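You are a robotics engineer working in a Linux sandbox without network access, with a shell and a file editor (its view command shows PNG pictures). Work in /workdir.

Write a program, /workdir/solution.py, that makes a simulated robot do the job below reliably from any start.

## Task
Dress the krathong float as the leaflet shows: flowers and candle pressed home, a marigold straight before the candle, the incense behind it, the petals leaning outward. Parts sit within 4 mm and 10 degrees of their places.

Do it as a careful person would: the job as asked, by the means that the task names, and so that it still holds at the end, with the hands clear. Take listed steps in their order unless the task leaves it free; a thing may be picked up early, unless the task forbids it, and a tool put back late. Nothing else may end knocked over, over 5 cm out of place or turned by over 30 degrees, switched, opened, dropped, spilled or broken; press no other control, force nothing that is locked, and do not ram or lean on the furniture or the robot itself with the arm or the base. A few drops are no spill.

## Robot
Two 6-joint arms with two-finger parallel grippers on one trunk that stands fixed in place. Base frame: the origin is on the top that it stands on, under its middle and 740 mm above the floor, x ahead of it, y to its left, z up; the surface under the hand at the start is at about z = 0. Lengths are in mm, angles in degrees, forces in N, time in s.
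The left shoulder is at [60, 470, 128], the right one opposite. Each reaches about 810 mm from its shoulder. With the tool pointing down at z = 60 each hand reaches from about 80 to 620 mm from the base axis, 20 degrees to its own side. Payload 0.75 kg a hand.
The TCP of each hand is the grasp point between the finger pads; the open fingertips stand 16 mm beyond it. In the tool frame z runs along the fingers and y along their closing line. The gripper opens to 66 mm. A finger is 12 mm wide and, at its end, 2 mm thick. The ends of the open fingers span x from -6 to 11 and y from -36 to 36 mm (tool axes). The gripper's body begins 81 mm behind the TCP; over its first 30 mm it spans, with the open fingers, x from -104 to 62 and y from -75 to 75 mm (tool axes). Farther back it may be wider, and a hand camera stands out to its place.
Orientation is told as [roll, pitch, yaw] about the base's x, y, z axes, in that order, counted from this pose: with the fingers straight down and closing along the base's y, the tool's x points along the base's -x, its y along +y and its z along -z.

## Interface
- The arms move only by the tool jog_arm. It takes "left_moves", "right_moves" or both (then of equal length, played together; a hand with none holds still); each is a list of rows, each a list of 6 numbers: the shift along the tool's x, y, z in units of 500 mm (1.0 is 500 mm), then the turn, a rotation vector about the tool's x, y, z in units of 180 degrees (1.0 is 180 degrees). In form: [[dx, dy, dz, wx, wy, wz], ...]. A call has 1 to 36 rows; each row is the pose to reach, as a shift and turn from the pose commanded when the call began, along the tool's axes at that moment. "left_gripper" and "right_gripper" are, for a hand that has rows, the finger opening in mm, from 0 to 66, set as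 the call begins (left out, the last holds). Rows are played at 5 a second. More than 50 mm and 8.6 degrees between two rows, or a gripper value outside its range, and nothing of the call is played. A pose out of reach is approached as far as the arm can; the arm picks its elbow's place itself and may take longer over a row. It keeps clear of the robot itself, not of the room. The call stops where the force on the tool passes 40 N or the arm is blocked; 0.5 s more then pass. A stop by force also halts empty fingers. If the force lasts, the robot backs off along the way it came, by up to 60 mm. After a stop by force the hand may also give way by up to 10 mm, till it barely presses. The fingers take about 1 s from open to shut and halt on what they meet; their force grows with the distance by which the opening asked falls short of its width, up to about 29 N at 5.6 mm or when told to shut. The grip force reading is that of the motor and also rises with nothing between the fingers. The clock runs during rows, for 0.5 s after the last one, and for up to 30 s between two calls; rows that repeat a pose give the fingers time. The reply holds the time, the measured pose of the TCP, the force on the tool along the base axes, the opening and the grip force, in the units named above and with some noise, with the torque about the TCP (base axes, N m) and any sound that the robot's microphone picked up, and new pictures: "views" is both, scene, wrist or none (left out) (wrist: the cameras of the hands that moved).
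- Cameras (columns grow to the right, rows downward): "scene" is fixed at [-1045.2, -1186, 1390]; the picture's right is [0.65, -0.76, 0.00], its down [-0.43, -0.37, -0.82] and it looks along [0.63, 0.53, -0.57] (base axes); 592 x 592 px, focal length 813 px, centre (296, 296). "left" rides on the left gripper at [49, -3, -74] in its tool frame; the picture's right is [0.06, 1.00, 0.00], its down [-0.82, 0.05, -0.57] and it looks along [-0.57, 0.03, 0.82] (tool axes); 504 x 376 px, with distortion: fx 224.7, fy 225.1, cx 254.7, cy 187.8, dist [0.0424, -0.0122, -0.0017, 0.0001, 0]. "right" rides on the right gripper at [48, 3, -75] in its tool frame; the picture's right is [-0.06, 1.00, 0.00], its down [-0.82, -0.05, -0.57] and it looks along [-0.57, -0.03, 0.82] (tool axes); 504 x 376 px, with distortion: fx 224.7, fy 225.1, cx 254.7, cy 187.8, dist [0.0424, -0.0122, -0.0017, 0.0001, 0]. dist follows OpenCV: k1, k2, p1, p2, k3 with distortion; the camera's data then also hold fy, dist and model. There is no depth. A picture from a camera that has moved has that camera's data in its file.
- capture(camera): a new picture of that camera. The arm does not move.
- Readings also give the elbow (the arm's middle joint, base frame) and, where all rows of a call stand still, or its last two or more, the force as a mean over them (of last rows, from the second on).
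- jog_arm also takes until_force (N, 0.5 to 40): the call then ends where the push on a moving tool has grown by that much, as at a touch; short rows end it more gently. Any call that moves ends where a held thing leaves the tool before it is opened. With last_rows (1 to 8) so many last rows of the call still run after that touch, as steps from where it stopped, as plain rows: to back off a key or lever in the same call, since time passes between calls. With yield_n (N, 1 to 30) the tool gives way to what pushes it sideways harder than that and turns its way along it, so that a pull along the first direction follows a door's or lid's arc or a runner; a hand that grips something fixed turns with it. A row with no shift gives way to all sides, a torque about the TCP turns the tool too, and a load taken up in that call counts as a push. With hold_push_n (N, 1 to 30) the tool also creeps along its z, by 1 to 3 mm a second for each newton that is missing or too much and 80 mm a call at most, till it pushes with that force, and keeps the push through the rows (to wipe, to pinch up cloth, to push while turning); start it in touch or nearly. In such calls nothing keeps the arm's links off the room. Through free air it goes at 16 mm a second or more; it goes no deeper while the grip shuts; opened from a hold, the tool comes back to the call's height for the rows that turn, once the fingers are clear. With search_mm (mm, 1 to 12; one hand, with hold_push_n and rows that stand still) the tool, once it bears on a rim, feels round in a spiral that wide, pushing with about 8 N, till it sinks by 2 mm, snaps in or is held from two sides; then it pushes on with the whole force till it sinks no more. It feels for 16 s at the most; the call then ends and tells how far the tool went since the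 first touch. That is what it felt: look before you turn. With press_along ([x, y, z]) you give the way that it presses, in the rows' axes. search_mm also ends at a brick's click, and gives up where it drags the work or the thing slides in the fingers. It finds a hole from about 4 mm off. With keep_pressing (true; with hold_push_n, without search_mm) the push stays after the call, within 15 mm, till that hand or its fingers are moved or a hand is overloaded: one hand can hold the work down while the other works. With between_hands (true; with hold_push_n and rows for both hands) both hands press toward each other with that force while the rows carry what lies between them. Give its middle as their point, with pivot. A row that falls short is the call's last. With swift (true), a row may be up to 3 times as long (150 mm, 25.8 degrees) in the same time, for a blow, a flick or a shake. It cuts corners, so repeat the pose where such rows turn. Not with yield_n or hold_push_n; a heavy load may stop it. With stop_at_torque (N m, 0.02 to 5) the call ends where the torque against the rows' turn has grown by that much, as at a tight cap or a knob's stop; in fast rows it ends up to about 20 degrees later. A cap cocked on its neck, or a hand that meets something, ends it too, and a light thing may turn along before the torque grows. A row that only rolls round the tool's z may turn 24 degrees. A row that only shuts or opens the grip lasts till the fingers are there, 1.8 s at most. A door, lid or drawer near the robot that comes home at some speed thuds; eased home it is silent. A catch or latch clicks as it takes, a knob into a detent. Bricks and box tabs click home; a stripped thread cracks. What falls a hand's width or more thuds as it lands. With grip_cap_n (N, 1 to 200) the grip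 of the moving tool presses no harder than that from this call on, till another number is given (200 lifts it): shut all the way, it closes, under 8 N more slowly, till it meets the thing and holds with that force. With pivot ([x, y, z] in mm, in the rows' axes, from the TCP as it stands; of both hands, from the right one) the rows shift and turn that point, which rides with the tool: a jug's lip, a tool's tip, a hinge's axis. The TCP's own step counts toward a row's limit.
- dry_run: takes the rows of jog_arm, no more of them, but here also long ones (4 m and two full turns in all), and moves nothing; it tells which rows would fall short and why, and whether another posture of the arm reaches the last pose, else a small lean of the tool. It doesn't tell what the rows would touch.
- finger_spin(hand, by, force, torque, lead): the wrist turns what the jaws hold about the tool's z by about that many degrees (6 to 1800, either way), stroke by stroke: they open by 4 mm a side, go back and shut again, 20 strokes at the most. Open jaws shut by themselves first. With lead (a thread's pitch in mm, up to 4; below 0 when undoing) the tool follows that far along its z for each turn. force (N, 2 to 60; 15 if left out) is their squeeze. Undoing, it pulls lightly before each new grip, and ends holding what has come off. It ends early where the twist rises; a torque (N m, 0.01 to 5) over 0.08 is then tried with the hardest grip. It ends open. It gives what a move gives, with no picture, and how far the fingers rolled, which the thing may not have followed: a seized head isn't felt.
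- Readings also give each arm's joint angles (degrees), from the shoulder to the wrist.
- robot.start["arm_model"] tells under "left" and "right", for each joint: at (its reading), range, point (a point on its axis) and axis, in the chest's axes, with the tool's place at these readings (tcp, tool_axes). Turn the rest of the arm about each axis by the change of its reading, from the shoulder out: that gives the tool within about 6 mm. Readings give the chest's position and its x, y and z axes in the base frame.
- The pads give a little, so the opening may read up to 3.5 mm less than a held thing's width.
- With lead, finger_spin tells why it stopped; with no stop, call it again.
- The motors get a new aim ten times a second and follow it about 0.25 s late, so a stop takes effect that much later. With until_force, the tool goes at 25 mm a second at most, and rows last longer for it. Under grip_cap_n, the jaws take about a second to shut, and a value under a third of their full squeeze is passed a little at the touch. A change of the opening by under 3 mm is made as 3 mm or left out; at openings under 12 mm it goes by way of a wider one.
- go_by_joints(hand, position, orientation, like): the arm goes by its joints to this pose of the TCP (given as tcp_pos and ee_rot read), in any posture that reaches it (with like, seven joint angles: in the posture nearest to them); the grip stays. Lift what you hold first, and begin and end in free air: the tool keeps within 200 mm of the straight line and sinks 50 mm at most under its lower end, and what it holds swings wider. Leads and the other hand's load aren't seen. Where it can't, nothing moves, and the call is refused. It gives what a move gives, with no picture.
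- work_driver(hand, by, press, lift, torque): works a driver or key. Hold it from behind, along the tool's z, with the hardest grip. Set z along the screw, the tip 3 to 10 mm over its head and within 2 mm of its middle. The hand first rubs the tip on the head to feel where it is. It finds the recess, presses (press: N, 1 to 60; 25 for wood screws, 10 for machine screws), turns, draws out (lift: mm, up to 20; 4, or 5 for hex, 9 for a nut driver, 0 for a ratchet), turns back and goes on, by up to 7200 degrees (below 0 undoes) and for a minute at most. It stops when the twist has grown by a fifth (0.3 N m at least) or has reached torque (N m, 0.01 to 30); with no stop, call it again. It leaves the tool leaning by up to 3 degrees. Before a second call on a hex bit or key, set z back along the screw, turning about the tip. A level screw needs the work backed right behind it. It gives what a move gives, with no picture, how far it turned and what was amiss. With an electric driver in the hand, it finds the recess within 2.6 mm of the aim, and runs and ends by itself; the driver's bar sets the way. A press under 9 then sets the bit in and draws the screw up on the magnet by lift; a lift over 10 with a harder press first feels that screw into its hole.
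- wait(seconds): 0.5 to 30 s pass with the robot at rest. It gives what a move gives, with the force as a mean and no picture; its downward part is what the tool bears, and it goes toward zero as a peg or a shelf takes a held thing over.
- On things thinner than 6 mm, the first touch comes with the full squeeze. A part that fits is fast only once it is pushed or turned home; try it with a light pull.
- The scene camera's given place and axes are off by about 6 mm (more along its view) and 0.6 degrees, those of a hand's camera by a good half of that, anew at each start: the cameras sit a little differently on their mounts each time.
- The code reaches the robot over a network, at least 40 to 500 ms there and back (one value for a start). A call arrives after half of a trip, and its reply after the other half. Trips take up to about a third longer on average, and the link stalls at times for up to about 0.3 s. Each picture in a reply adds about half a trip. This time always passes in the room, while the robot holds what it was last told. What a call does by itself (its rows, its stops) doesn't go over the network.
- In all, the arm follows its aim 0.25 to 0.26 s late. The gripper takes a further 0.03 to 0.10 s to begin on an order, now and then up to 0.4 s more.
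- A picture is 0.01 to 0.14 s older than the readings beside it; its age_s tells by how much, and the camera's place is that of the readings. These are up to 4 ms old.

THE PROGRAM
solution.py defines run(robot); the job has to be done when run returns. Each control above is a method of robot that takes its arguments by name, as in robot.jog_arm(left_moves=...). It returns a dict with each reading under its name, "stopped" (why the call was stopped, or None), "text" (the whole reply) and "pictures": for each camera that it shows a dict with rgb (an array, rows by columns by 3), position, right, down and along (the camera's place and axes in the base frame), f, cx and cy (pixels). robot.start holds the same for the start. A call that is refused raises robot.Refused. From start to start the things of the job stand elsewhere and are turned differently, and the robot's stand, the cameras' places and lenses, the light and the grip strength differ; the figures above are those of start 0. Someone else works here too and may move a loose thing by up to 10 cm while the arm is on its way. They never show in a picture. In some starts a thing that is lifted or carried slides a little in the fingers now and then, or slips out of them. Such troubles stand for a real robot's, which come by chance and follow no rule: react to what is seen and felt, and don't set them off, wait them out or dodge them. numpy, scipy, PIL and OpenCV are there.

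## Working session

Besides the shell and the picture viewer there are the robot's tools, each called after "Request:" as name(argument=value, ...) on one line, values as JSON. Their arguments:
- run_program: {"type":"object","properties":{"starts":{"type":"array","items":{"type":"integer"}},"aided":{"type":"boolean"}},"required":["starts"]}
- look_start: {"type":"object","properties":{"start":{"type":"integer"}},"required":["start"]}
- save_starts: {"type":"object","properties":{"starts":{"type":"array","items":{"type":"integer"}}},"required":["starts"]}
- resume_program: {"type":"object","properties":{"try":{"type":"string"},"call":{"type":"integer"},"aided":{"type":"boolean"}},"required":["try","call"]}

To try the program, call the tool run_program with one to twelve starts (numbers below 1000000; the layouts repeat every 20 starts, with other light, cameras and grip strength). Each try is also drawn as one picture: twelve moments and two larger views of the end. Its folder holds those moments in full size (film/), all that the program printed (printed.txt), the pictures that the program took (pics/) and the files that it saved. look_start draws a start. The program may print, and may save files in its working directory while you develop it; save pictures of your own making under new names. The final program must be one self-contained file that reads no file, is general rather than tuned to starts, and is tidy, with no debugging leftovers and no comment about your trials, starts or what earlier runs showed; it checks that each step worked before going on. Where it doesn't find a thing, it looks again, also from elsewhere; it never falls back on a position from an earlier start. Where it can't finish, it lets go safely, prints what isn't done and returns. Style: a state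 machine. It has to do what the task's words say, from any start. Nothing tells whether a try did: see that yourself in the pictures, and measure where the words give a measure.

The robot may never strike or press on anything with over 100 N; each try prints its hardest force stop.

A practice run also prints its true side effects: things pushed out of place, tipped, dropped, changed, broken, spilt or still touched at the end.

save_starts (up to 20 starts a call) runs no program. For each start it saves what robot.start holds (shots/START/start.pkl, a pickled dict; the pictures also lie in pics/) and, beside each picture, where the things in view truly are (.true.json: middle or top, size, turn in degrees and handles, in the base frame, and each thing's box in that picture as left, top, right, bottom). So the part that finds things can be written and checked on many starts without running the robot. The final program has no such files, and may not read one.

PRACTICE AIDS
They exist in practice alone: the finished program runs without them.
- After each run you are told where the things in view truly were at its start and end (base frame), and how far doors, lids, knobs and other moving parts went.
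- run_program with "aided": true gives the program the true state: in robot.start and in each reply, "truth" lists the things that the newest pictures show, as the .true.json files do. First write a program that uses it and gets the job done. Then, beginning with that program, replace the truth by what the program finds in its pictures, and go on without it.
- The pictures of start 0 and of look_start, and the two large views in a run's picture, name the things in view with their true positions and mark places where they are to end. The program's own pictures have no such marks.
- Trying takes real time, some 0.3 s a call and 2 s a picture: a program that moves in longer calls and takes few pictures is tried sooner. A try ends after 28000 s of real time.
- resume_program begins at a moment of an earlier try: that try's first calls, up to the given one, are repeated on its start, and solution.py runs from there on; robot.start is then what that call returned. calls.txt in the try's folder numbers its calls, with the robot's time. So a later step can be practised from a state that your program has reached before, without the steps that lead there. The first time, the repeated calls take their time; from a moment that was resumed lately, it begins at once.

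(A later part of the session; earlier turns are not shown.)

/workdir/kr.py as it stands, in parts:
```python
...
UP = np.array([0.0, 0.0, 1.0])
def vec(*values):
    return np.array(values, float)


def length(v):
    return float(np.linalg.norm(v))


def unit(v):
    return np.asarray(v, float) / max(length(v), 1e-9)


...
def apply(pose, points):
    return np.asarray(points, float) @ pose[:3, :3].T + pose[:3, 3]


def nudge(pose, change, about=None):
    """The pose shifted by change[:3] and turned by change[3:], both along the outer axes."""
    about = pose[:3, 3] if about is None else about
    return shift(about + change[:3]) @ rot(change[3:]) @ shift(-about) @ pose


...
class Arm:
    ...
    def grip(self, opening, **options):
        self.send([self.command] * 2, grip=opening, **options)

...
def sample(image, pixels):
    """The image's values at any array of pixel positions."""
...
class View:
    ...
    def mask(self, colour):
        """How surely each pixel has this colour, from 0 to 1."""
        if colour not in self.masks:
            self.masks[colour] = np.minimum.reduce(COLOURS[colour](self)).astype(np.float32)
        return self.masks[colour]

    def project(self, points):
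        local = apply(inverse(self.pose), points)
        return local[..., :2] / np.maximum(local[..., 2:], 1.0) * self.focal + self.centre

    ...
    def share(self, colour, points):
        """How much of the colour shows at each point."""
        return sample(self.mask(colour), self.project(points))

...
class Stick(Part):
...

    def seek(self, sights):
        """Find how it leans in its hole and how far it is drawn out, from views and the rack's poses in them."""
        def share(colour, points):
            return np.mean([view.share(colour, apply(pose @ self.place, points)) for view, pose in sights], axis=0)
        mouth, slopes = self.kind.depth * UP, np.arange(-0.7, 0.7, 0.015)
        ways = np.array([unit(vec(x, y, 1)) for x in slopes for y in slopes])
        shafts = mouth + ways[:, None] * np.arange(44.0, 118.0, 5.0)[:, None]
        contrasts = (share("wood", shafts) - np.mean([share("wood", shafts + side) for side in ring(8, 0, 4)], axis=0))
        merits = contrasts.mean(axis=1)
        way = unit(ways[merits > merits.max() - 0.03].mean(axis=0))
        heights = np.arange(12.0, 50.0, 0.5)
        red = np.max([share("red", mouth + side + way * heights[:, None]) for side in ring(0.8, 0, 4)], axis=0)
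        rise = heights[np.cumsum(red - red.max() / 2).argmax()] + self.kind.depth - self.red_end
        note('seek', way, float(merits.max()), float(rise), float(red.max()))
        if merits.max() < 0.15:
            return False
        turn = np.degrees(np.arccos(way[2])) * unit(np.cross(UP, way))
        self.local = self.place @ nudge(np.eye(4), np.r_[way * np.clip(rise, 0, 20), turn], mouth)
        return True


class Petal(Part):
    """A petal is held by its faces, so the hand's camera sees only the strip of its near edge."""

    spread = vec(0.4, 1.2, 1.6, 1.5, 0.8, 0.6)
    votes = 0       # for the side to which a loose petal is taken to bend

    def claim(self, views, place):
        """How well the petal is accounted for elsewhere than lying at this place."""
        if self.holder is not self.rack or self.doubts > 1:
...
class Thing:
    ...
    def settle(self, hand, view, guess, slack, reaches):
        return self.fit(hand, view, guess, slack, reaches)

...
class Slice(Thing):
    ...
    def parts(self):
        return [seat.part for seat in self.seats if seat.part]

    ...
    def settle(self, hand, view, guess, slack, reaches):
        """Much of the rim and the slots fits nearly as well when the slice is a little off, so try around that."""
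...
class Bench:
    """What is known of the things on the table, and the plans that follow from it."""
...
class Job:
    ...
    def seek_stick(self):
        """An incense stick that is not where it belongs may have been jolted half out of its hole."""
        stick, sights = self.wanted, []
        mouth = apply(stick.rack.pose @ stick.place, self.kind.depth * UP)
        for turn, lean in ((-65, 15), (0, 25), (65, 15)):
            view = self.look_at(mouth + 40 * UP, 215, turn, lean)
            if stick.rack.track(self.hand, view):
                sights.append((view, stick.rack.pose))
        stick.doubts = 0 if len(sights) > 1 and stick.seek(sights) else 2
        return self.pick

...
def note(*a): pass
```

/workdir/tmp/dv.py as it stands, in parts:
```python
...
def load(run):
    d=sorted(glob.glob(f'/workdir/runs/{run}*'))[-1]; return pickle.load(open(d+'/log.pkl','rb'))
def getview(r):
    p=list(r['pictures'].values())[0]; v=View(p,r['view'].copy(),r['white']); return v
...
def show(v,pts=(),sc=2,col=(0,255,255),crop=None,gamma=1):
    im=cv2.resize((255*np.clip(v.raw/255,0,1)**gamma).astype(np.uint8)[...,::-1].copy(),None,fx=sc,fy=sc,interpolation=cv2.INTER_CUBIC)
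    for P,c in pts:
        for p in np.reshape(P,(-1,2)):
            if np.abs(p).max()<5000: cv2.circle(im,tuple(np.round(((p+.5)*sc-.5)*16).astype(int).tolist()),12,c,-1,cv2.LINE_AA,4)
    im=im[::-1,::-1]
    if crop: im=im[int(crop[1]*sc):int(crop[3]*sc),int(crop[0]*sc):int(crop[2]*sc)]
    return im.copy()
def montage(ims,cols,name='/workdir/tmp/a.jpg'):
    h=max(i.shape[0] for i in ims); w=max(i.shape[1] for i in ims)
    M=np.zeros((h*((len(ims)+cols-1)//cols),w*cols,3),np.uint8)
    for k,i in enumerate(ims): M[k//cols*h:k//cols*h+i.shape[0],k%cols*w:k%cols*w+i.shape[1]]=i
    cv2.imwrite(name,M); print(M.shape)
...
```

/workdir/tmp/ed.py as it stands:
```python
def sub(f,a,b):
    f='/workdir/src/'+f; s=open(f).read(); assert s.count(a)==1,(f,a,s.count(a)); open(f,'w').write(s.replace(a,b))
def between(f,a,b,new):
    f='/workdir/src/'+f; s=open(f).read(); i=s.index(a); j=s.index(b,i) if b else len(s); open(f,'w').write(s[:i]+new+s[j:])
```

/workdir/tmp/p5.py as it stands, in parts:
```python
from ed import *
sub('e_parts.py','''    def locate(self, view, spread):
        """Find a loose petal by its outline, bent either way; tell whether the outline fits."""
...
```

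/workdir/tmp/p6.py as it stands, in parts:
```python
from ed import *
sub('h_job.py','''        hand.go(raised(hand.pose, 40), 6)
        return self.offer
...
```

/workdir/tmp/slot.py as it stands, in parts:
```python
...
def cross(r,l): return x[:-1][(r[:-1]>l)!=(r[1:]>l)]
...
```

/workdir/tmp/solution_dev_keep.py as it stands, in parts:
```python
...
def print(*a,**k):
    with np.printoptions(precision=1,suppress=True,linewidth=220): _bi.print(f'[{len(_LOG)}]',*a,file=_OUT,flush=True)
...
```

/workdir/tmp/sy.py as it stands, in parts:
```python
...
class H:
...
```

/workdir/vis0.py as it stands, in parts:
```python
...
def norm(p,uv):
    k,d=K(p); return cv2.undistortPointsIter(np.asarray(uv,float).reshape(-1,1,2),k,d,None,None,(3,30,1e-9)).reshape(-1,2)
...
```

Request:
run_program(starts=[717,129,104], aided=true)

```text
start 717: the program ran to its end; ended at 278 s after 170 calls; force stops 0; side effects: none; picture: runs/071_start717/film.png
truly, at the start (base frame, mm): banana trunk slice middle [299.0, 20.0, 18.0], turned -117.0 degrees; folded leaf petal middle [312.0, 302.0, 50.0], turned -68.0 degrees; folded leaf petal middle [346.0, 219.0, 50.0], turned -68.0 degrees; folded leaf petal middle [366.0, 324.0, 50.0], turned -68.0 degrees; folded leaf petal middle [400.0, 240.0, 50.0], turned -68.0 degrees; folded leaf petal middle [420.0, 345.0, 50.0], turned -68.0 degrees; folded leaf petal middle [453.0, 262.0, 50.0], turned -68.0 degrees; folded leaf petal middle [474.0, 367.0, 50.0], turned -68.0 degrees; folded leaf petal middle [507.0, 284.0, 50.0], turned -68.0 degrees; incense stick middle [363.0, -314.0, 74.0], turned -115.0 degrees; incense stick middle [408.0, -336.0, 74.0], turned -115.0 degrees; marigold flower middle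 [203.0, -153.0, 28.0], turned -90.0 degrees; globe amaranth flower middle [203.0, -208.0, 27.0], turned -90.0 degrees; marigold flower middle [258.0, -153.0, 28.0], turned -90.0 degrees; globe amaranth flower middle [258.0, -208.0, 27.0], turned -90.0 degrees; marigold flower middle [313.0, -153.0, 28.0], turned -90.0 degrees
truly, at the end (base frame, mm): banana trunk slice middle [252.0, 8.0, 18.0], turned -117.0 degrees; folded leaf petal middle [312.0, 302.0, 50.0], turned -68.0 degrees; folded leaf petal middle [346.0, 219.0, 50.0], turned -68.0 degrees; folded leaf petal middle [366.0, 324.0, 50.0], turned -68.0 degrees; folded leaf petal middle [400.0, 240.0, 50.0], turned -68.0 degrees; folded leaf petal middle [420.0, 345.0, 50.0], turned -68.0 degrees; folded leaf petal middle [453.0, 262.0, 50.0], turned -68.0 degrees; folded leaf petal middle [474.0, 367.0, 50.0], turned -68.0 degrees; folded leaf petal middle [507.0, 284.0, 50.0], turned -68.0 degrees; incense stick middle [269.0, 21.0, 84.0], turned 71.0 degrees; incense stick middle [272.0, 1.0, 84.0], turned 74.0 degrees; incense stick middle [258.0, -14.0, 84.0], turned -133.0 degrees; marigold flower middle [203.0, -153.0, 28.0], turned -90.0 degrees; globe amaranth flower middle [203.0, -208.0, 27.0], turned -90.0 degrees; marigold flower middle [258.0, -153.0, 28.0], turned -90.0 degrees; globe amaranth flower middle [258.0, -208.0, 27.0], turned -90.0 degrees
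[170] Not done: 1 x candle not set in the slice.
[170] Not done: 8 x petal not set in the slice.

start 129: the program ran to its end; ended at 429 s after 226 calls; force stops 0; side effects: none; picture: runs/071_start129/film.png
truly, at the start (base frame, mm): banana trunk slice middle [207.0, 30.0, 18.0], turned 23.0 degrees; folded leaf petal middle [203.0, 334.0, 50.0], turned -101.0 degrees; folded leaf petal middle [186.0, 245.0, 50.0], turned -101.0 degrees; folded leaf petal middle [260.0, 323.0, 50.0], turned -101.0 degrees; folded leaf petal middle [243.0, 234.0, 50.0], turned -101.0 degrees; folded leaf petal middle [317.0, 312.0, 50.0], turned -101.0 degrees; folded leaf petal middle [300.0, 224.0, 50.0], turned -101.0 degrees; folded leaf petal middle [374.0, 302.0, 50.0], turned -101.0 degrees; folded leaf petal middle [357.0, 213.0, 50.0], turned -101.0 degrees; incense stick middle [201.0, -312.0, 74.0], turned -91.0 degrees; incense stick middle [251.0, -313.0, 74.0], turned -91.0 degrees; incense stick middle [301.0, -313.0, 74.0], turned -91.0 degrees; marigold flower middle [179.0, -183.0, 28.0], turned -74.0 degrees; globe amaranth flower middle [194.0, -236.0, 27.0], turned -74.0 degrees; marigold flower middle [232.0, -168.0, 28.0], turned -74.0 degrees; globe amaranth flower middle [247.0, -221.0, 27.0], turned -74.0 degrees
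truly, at the end (base frame, mm): banana trunk slice middle [207.0, 29.0, 18.0], turned 23.0 degrees; folded leaf petal middle [203.0, 334.0, 50.0], turned -101.0 degrees; folded leaf petal middle [186.0, 245.0, 50.0], turned -101.0 degrees; folded leaf petal middle [260.0, 323.0, 50.0], turned -101.0 degrees; folded leaf petal middle [243.0, 234.0, 50.0], turned -101.0 degrees; folded leaf petal middle [317.0, 312.0, 50.0], turned -101.0 degrees; folded leaf petal middle [300.0, 224.0, 50.0], turned -101.0 degrees; folded leaf petal middle [374.0, 302.0, 50.0], turned -101.0 degrees; folded leaf petal middle [357.0, 213.0, 50.0], turned -101.0 degrees; incense stick middle [183.0, 31.0, 84.0], turned -5.0 degrees; incense stick middle [201.0, 50.0, 84.0], turned 106.0 degrees; incense stick middle [217.0, 50.0, 84.0], turned 158.0 degrees; marigold flower middle [179.0, -183.0, 28.0], turned -74.0 degrees; globe amaranth flower middle [194.0, -236.0, 27.0], turned -74.0 degrees; marigold flower middle [232.0, -168.0, 28.0], turned -74.0 degrees; globe amaranth flower middle [247.0, -221.0, 27.0], turned -74.0 degrees
[226] Not done: 1 x candle not set in the slice.
[226] Not done: 8 x petal not set in the slice.

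start 104: the program ran to its end; ended at 452 s after 265 calls; force stops 0; side effects: none; picture: runs/071_start104/film.png
truly, at the start (base frame, mm): banana trunk slice middle [357.0, 110.0, 18.0], turned -7.0 degrees; folded leaf petal middle [154.0, 364.0, 50.0], turned -73.0 degrees; folded leaf petal middle [180.0, 277.0, 50.0], turned -73.0 degrees; folded leaf petal middle [210.0, 380.0, 50.0], turned -73.0 degrees; folded leaf petal middle [236.0, 294.0, 50.0], turned -73.0 degrees; folded leaf petal middle [266.0, 397.0, 50.0], turned -73.0 degrees; folded leaf petal middle [291.0, 310.0, 50.0], turned -73.0 degrees; folded leaf petal middle [321.0, 413.0, 50.0], turned -73.0 degrees; folded leaf petal middle [347.0, 327.0, 50.0], turned -73.0 degrees; incense stick middle [262.0, -271.0, 74.0], turned -100.0 degrees; incense stick middle [312.0, -279.0, 74.0], turned -100.0 degrees; incense stick middle [361.0, -288.0, 74.0], turned -100.0 degrees; marigold flower middle [248.0, -35.0, 28.0], turned -113.0 degrees; globe amaranth flower middle [226.0, -86.0, 27.0], turned -113.0 degrees; marigold flower middle [298.0, -56.0, 28.0], turned -113.0 degrees; globe amaranth flower middle [277.0, -107.0, 27.0], turned -113.0 degrees
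truly, at the end (base frame, mm): banana trunk slice middle [233.0, 104.0, 18.0], turned 0.0 degrees; folded leaf petal middle [154.0, 364.0, 50.0], turned -73.0 degrees; folded leaf petal middle [180.0, 277.0, 50.0], turned -73.0 degrees; folded leaf petal middle [210.0, 380.0, 50.0], turned -73.0 degrees; folded leaf petal middle [236.0, 294.0, 50.0], turned -73.0 degrees; folded leaf petal middle [266.0, 397.0, 50.0], turned -73.0 degrees; folded leaf petal middle [291.0, 310.0, 50.0], turned -73.0 degrees; folded leaf petal middle [321.0, 413.0, 50.0], turned -73.0 degrees; folded leaf petal middle [347.0, 327.0, 50.0], turned -73.0 degrees; incense stick middle [358.0, -277.0, 29.0], turned -96.0 degrees; incense stick middle [237.0, 124.0, 84.0], turned 112.0 degrees; incense stick middle [254.0, 115.0, 84.0], turned 175.0 degrees; marigold flower middle [248.0, -35.0, 28.0], turned -113.0 degrees; globe amaranth flower middle [226.0, -86.0, 27.0], turned -113.0 degrees; marigold flower middle [298.0, -56.0, 28.0], turned -113.0 degrees; globe amaranth flower middle [277.0, -107.0, 27.0], turned -113.0 degrees
[265] Not done: 1 x candle not set in the slice.
[265] Not done: 8 x petal not set in the slice.
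```

```bash
cd /workdir && for r in 717 129 104; do echo == $r; grep -E "TRUTH|SEEK|seek \[|TROUBLE|MISSING|rise|after|LOST|BLOCKED|GIVEUP" runs/071_start$r/notes.txt | cut -c1-170 | head -24; done
```

```text
== 717
[63] TRUTH [([362.0, -313.0, 74.0], 2), ([405.0, -335.0, 74.0], 2), ([451.0, -357.0, 74.0], 2)]
[73] rise [ 0.5  1.6 -0.3 -0.4 -0.1 -0.3] [0.2 0.2 0.3 0.2 0.2 0.3] 230
[91] after True 0.85
[103] TRUTH [([268.0, 19.0, 84.0], 3), ([398.0, -334.0, 74.0], 3), ([446.0, -357.0, 74.0], 2)]
[113] rise [-0.1  0.4 -0.4 -0.3 -0.2  0.4] [0.2 0.3 0.4 0.4 0.2 0.3] 182
[131] after True 0.88
[142] TRUTH [([269.0, 21.0, 84.0], 3), ([272.0, 1.0, 84.0], 3), ([444.0, -362.0, 74.0], 2)]
[152] rise [ 0.1  0.1  1.7 -0.2 -0.4  0.2] [2.1 2.  3.4 3.5 2.  1.5] 68
[170] after True 1.0
== 129
[53] TRUTH [([204.0, -311.0, 74.0], 2), ([254.0, -310.0, 74.0], 2), ([305.0, -308.0, 74.0], 3)]
[63] rise [ 0.   2.2 -0.   0.1 -0.   0.2] [3.  0.4 2.  3.9 1.4 0.3] 51
[80] after True 0.89
[91] TRUTH [([208.0, -305.0, 74.0], 2), ([257.0, -304.0, 74.0], 2), ([217.0, 51.0, 84.0], 4)]
[101] rise [-0.3  1.  -0.   0.6 -0.8  0.3] [2.2 0.3 1.2 1.7 0.9 0.3] 78
[119] after True 0.97
[131] TRUTH [([213.0, -290.0, 89.0], 13), ([196.0, 46.0, 84.0], 3), ([217.0, 51.0, 84.0], 4)]
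[139] TROUBLE the incense is not in the fingers False
[150] seek [0.3 0.4 0.9] 0.22 10.0 0.25
[150] SEEK True [ 226.3 -279.1   75.7] [([214.0, -279.0, 87.0], 21), ([196.0, 46.0, 84.0], 3), ([217.0, 51.0, 84.0], 4)]
[155] TROUBLE the incense is not in the fingers False
[166] seek [-0.1  0.2  1. ] 0.18 14.5 0.22
[166] SEEK True [ 201.9 -293.9   87.4] [([215.0, -288.0, 88.0], 14), ([196.0, 46.0, 84.0], 3), ([217.0, 51.0, 84.0], 4)]
[172] TROUBLE the incense is not in the fingers False
[183] seek [-0.1  0.3  0.9] 0.21 -4.5 0.15
[183] SEEK True [ 203.2 -284.1   71.5] [([209.0, -295.0, 74.0], 2), ([196.0, 46.0, 84.0], 3), ([217.0, 51.0, 84.0], 4)]
[189] TROUBLE the incense is not in the fingers False
[200] seek [-0. -0.  1.] 0.31 -1.0 0.33
[200] SEEK True [ 208.9 -299.2   74. ] [([210.0, -299.0, 74.0], 2), ([196.0, 46.0, 84.0], 3), ([217.0, 51.0, 84.0], 4)]
[209] rise [-1.9  0.1 -0.2  0.2 -0.1 -0.5] [0.3 0.5 0.5 0.9 0.2 0.2] 129
[226] after True 1.0
== 104
[44] TROUBLE the slice is not where it was False
[68] TRUTH [([262.0, -272.0, 74.0], 2), ([312.0, -280.0, 74.0], 2), ([361.0, -288.0, 74.0], 2)]
[78] rise [ 1.   1.3  1.  -6.6  1.1 -0. ] [2.8 0.8 1.2 0.7 1.1 0.3] 72
[96] after True 0.88
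[107] TRUTH [([263.0, -273.0, 74.0], 2), ([311.0, -278.0, 74.0], 3), ([251.0, 115.0, 84.0], 1)]
[117] rise [ 0.2  2.3  0.2  1.2 -0.8  0.5] [2.9 0.5 0.5 0.3 0.7 0.2] 123
[135] after True 0.9
[146] TRUTH [([358.0, -277.0, 29.0], 90), ([237.0, 124.0, 84.0], 4), ([254.0, 115.0, 84.0], 3)]
[154] TROUBLE the incense is not in the fingers False
[165] seek [0.1 0.3 0.9] 0.21 -6.0 0.0
[165] SEEK True [ 262.1 -251.7   71.4] [([358.0, -277.0, 29.0], 90), ([237.0, 124.0, 84.0], 4), ([254.0, 115.0, 84.0], 3)]
[167] MISSING
[173] seek [-0.5 -0.1  0.8] 0.18 -6.0 0.0
[173] SEEK True [ 231.  -266.2   66.6] [([358.0, -277.0, 29.0], 90), ([237.0, 124.0, 84.0], 4), ([254.0, 115.0, 84.0], 3)]
[179] TROUBLE the incense is not in the fingers False
[190] seek [0.1 0.3 1. ] 0.19 -6.0 0.01
[190] SEEK True [ 261.9 -252.3   71.6] [([358.0, -277.0, 29.0], 90), ([237.0, 124.0, 84.0], 4), ([254.0, 115.0, 84.0], 3)]
[196] TROUBLE the incense is not in the fingers False
[207] seek [0.1 0.3 1. ] 0.19 -6.0 0.0
[207] SEEK True [ 261.3 -252.3   71.7] [([358.0, -277.0, 29.0], 90), ([237.0, 124.0, 84.0], 4), ([254.0, 115.0, 84.0], 3)]
[213] TROUBLE the incense is not in the fingers False
[224] seek [-0.1  0.2  1. ] 0.18 -6.0 0.01
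[224] SEEK True [ 254.2 -254.3   72.5] [([358.0, -277.0, 29.0], 90), ([237.0, 124.0, 84.0], 4), ([254.0, 115.0, 84.0], 3)]
[230] TROUBLE the incense is not in the fingers False
```

```bash
cd /workdir/tmp && cat ov.py | head -30; python - <<'E'
from dv import *
L=load('071_start129'); ims=[]
idx=[i for i,r in enumerate(L) if r['call']=='capture' and 'seek_stick' in r['tag']]
print(idx)
for i in idx[:3]: ims.append(show(getview(L[i]),sc=1))
for i in idx[:3]:
    v=getview(L[i]); ims.append(cv2.cvtColor((255*v.mask('wood')).astype(np.uint8)[::-1,::-1].copy(),cv2.COLOR_GRAY2BGR))
montage(ims,3)
E
```

```text
# ov.py RUN cols scale crop|- idx...   (call numbers as in notes) overlays slice seats + held part
from dv import *
L=load(sys.argv[1]); cols=int(sys.argv[2]); sc=float(sys.argv[3]); crop=None if sys.argv[4]=='-' else [int(x) for x in sys.argv[4].split(',')]; ims=[]
for a in sys.argv[5:]:
    plain=a.endswith('p'); n=max(k+1 for k in range(int(a.rstrip('p'))) if 'view' in L[k]); r=L[n-1]; v=getview(r); P=[]
    if not plain:
        S=r['things'][0]
        if S is not None:
            P+=[(v.project(apply(S@s.pose,np.zeros((1,3)))),(0,0,255)) for s in Slice().seats]+[(v.project(apply(S,ring(86.5,36,90))),(0,0,255))]
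        for R,F in zip(make_racks(),r['things'][1:]):
            if F is not None and apply(inverse(v.pose@shift(0,0,10)),apply(F,box(*R.half,0,26)))[:,2].min()>0: P.append((v.project(R.outline(v,F)[0]),(255,0,255)))
        if 'part' in r:
            F=v.pose@inverse(r['mount'])@r['part'][1]; P+=[(v.project(silhouette(v,apply(F,KINDS[r['part'][0]].body),6)[0]),(255,255,0)),(v.project(F[:3,3]),(255,0,0))]
    im=show(v,P,sc,crop=crop); cv2.putText(im,str(n),(4,16),0,.55,(0,255,0),1); ims.append(im)
montage(ims,cols)
[145, 147, 149, 161, 163, 165, 178, 180, 182, 195, 197, 199]
(752, 1512, 3)
```

View /workdir/tmp/a.jpg

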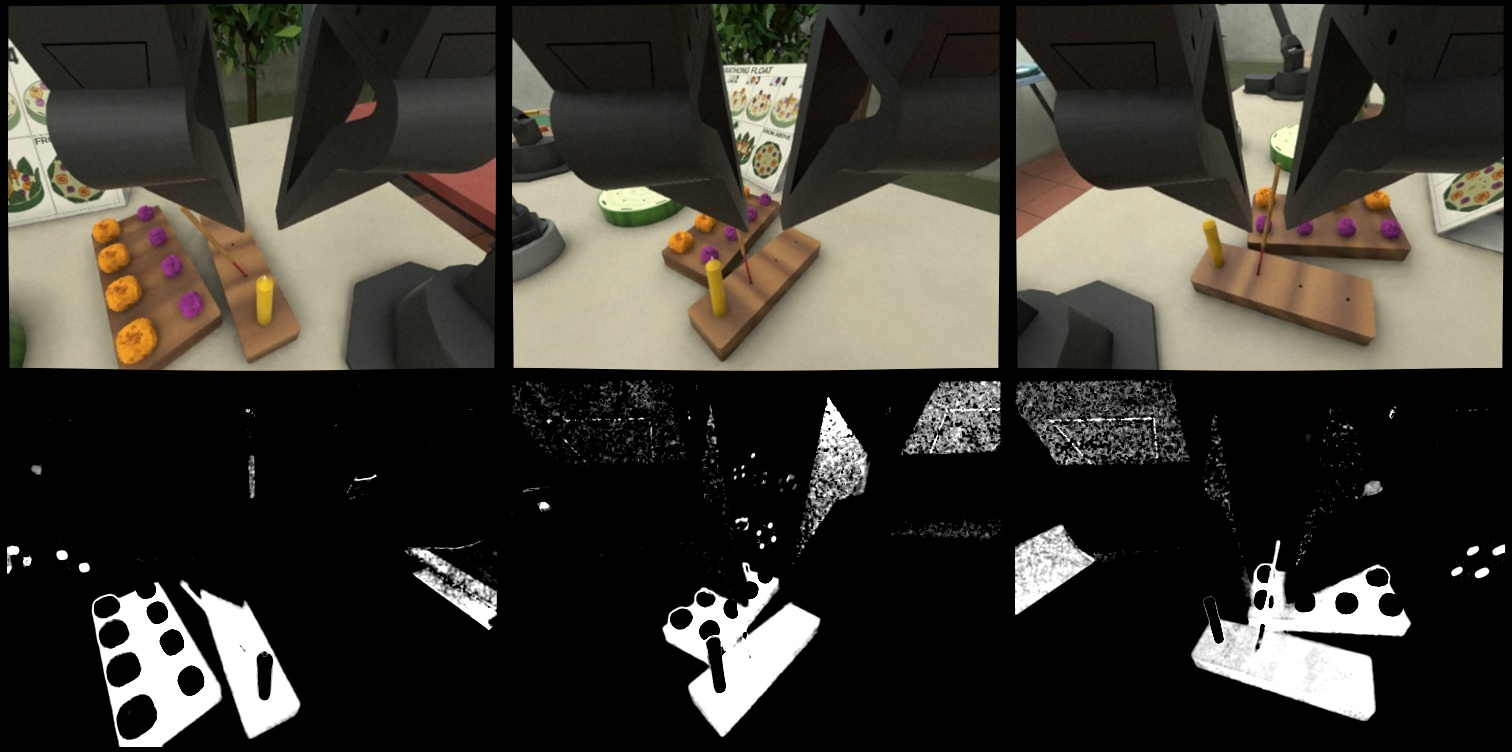

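```bash
cd /workdir/tmp && python - <<'E'
from ed import *
between('e_parts.py','    def seek(self, sights):','class Petal(Part):','''    def seek(self, sights):
        """Find how it leans in its hole and how far it is drawn out, from views and the rack's poses in them."""
        def contrast(image, points, gap):
            found = []
            for view, pose in sights:
                pixels = view.project(apply(pose @ self.place, points))
                across = (pixels[:, -1:] - pixels[:, :1])[..., ::-1] * vec(1, -1)
                across *= gap / (np.linalg.norm(across, axis=2, keepdims=True) + 1e-9)
                left, middle, right = (sample(image(view), pixels + side * across) for side in (-1, 0, 1))
                found.append(np.clip(middle - np.maximum(left, right), 0, 0.6))
            return np.mean(found, axis=0)
        mouth, slopes = self.kind.depth * UP, np.arange(-0.7, 0.7, 0.015)
        ways = np.array([unit(vec(x, y, 1)) for x in slopes for y in slopes])
        lines = mouth + ways[:, None] * np.arange(3.0, 118.0, 3.0)[:, None]
        merits = (contrast(lambda view: view.red, lines[:, :12], 4).mean(axis=1)
                  + contrast(lambda view: view.mask("wood"), lines[:, 12:], 6).mean(axis=1))
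        way, heights = unit(ways[merits > 0.95 * merits.max()].mean(axis=0)), np.arange(3.0, 50.0, 0.5)
        red = np.mean([view.share("red", apply(pose @ self.place, mouth + way * heights[:, None]))
                       for view, pose in sights], axis=0)
        rise = heights[np.cumsum(red - red.max() / 2).argmax()] + self.kind.depth - self.red_end
        note('seek', way, float(merits.max()), float(rise), float(red.max()))
        if merits.max() < 0.15 or red.max() < 0.1:
            return False
        turn = np.degrees(np.arccos(way[2])) * unit(np.cross(UP, way))
        self.local = self.place @ nudge(np.eye(4), np.r_[way * np.clip(rise, 0, 20), turn], mouth)
        return True


''')
sub('h_job.py','''        for turn, lean in ((-65, 15), (0, 25), (65, 15)):
''','''        self.hand.grip(66)
        for turn, lean in ((-65, 15), (0, 25), (65, 15)):
''')
E
cd .. && python build.py dev tmp/x_lean.py && cd tmp && cat > sk.py <<'E'
from dv import *
import kr,re,time
from sy import H
kr.note=lambda *a: print('   ',*[np.round(x,2) if not isinstance(x,str) else x for x in a],end='') if a[0]=='seek' else None
for run in sys.argv[1:]:
    L=load(run); idx=[i for i,r in enumerate(L) if r['call']=='capture' and 'seek_stick' in r['tag']]
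    for g in range(0,len(idx),3):
        B=Bench(); R=B.racks[1]; sights=[]
        for i in idx[g:g+3]:
            r=L[i]; v=getview(r); v.doubt=r['doubt']; v.read=None; h=H(v,r); R.pose=r['things'][2]
            for p,rk in zip(B.parts,r['racked']):
                if not rk: p.holder=None
            f=R.settle(h,v,R.pose,3.0,(6,3,2)); sights.append((v,f.pose))
        ts=[t for t in r['truth'] if 'incense' in t['name'] and t['centre'][1]<-190]
        t=max(ts,key=lambda t:t['tilt']); rk=[x for x in r['truth'] if 'candle block' in x['name']]
        R.pose=sights[-1][1]
        p=min([p for p in R.parts[1:] if p.holder is R],key=lambda p:length(apply(p.pose,70*UP)-t['centre']))
        t0=time.time(); ok=p.seek(sights); print(' ',run,idx[g],ok,apply(p.pose,70*UP),round(np.degrees(np.arccos(p.pose[2,2]))),t['centre'],t['tilt'],round(time.time()-t0,1))
E
python sk.py 070_start717 070_start713 071_start129 071_start104
```

```text
    seek [-0.1 -0.1  1. ] 0.51 10.5 0.44  070_start717 68 True [ 347.8 -308.6   83.1] 7 [342.0, -310.0, 85.0] 7 0.1
    seek [ 0. -0.  1.] 0.53 0.0 0.4  070_start717 137 True [ 327.4 -335.3   73.6] 2 [321.0, -337.0, 74.0] 2 0.1
    seek [-0.3 -0.   1. ] 0.74 14.0 0.51  070_start717 199 True [ 406.  -355.1   84.8] 16 [399.0, -358.0, 88.0] 16 0.1
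    seek [ 0.2 -0.   1. ] 0.74 16.0 0.87  070_start713 67 True [ 399.5 -338.    88.3] 13 [404.0, -335.0, 88.0] 12 0.1
    seek [-0.   0.2  1. ] 0.99 13.0 0.83  070_start713 151 True [ 505.4 -320.9   85.5] 10 [510.0, -320.0, 87.0] 9 0.1
    seek [0.1 0.3 0.9] 0.51 19.0 0.69  071_start129 145 True [ 213.2 -280.1   87.9] 21 [214.0, -279.0, 87.0] 21 0.1
    seek [0.1 0.2 1. ] 0.43 17.0 0.54  071_start129 161 True [ 214.4 -289.2   88.5] 14 [215.0, -288.0, 88.0] 14 0.1
    seek [-0.   0.1  1. ] 0.27 -1.0 0.42  071_start129 178 True [ 207.9 -295.3   73. ] 4 [209.0, -295.0, 74.0] 2 0.1
    seek [-0. -0.  1.] 0.36 -1.0 0.35  071_start129 195 True [ 209.  -299.4   73.2] 2 [210.0, -299.0, 74.0] 2 0.1
    seek [0.1 0.3 0.9] 0.1 -15.0 0.0  071_start104 160 False [ 257.1 -266.1   73.1] 0 [358.0, -277.0, 29.0] 90 0.1
    seek [-0.4 -0.1  0.9] 0.08 -15.0 0.0  071_start104 168 False [ 257.1 -266.2   73.1] 0 [358.0, -277.0, 29.0] 90 0.1
    seek [0.1 0.3 1. ] 0.09 -15.0 0.0  071_start104 185 False [ 256.7 -266.2   73.2] 0 [358.0, -277.0, 29.0] 90 0.1
    seek [0.  0.3 1. ] 0.09 -15.0 0.01  071_start104 202 False [ 256.4 -266.    73.1] 0 [358.0, -277.0, 29.0] 90 0.1
    seek [0.  0.3 1. ] 0.09 -15.0 0.0  071_start104 219 False [ 256.6 -266.3   73. ] 0 [358.0, -277.0, 29.0] 90 0.1
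    seek [0.1 0.3 0.9] 0.1 -15.0 0.0  071_start104 236 False [ 256.8 -266.    72.9] 0 [358.0, -277.0, 29.0] 90 0.1
    seek [0.1 0.3 1. ] 0.09 -15.0 0.0  071_start104 253 False [ 256.7 -265.8   73. ] 0 [358.0, -277.0, 29.0] 90 0.1
```

```bash
cd /workdir && ls && wc -l src/*.py
```

```text
__pycache__
build.py
devwrap.py
kr.py
lib0.py
lib1.py
pics
runs
shots
solution.py
src
start0
tmp
vis0.py
   104 src/a_geom.py
   147 src/b_arm.py
   260 src/c_vision.py
   141 src/d_hand.py
   317 src/e_parts.py
   305 src/f_things.py
   280 src/g_plan.py
   624 src/h_job.py
  2178 total
```

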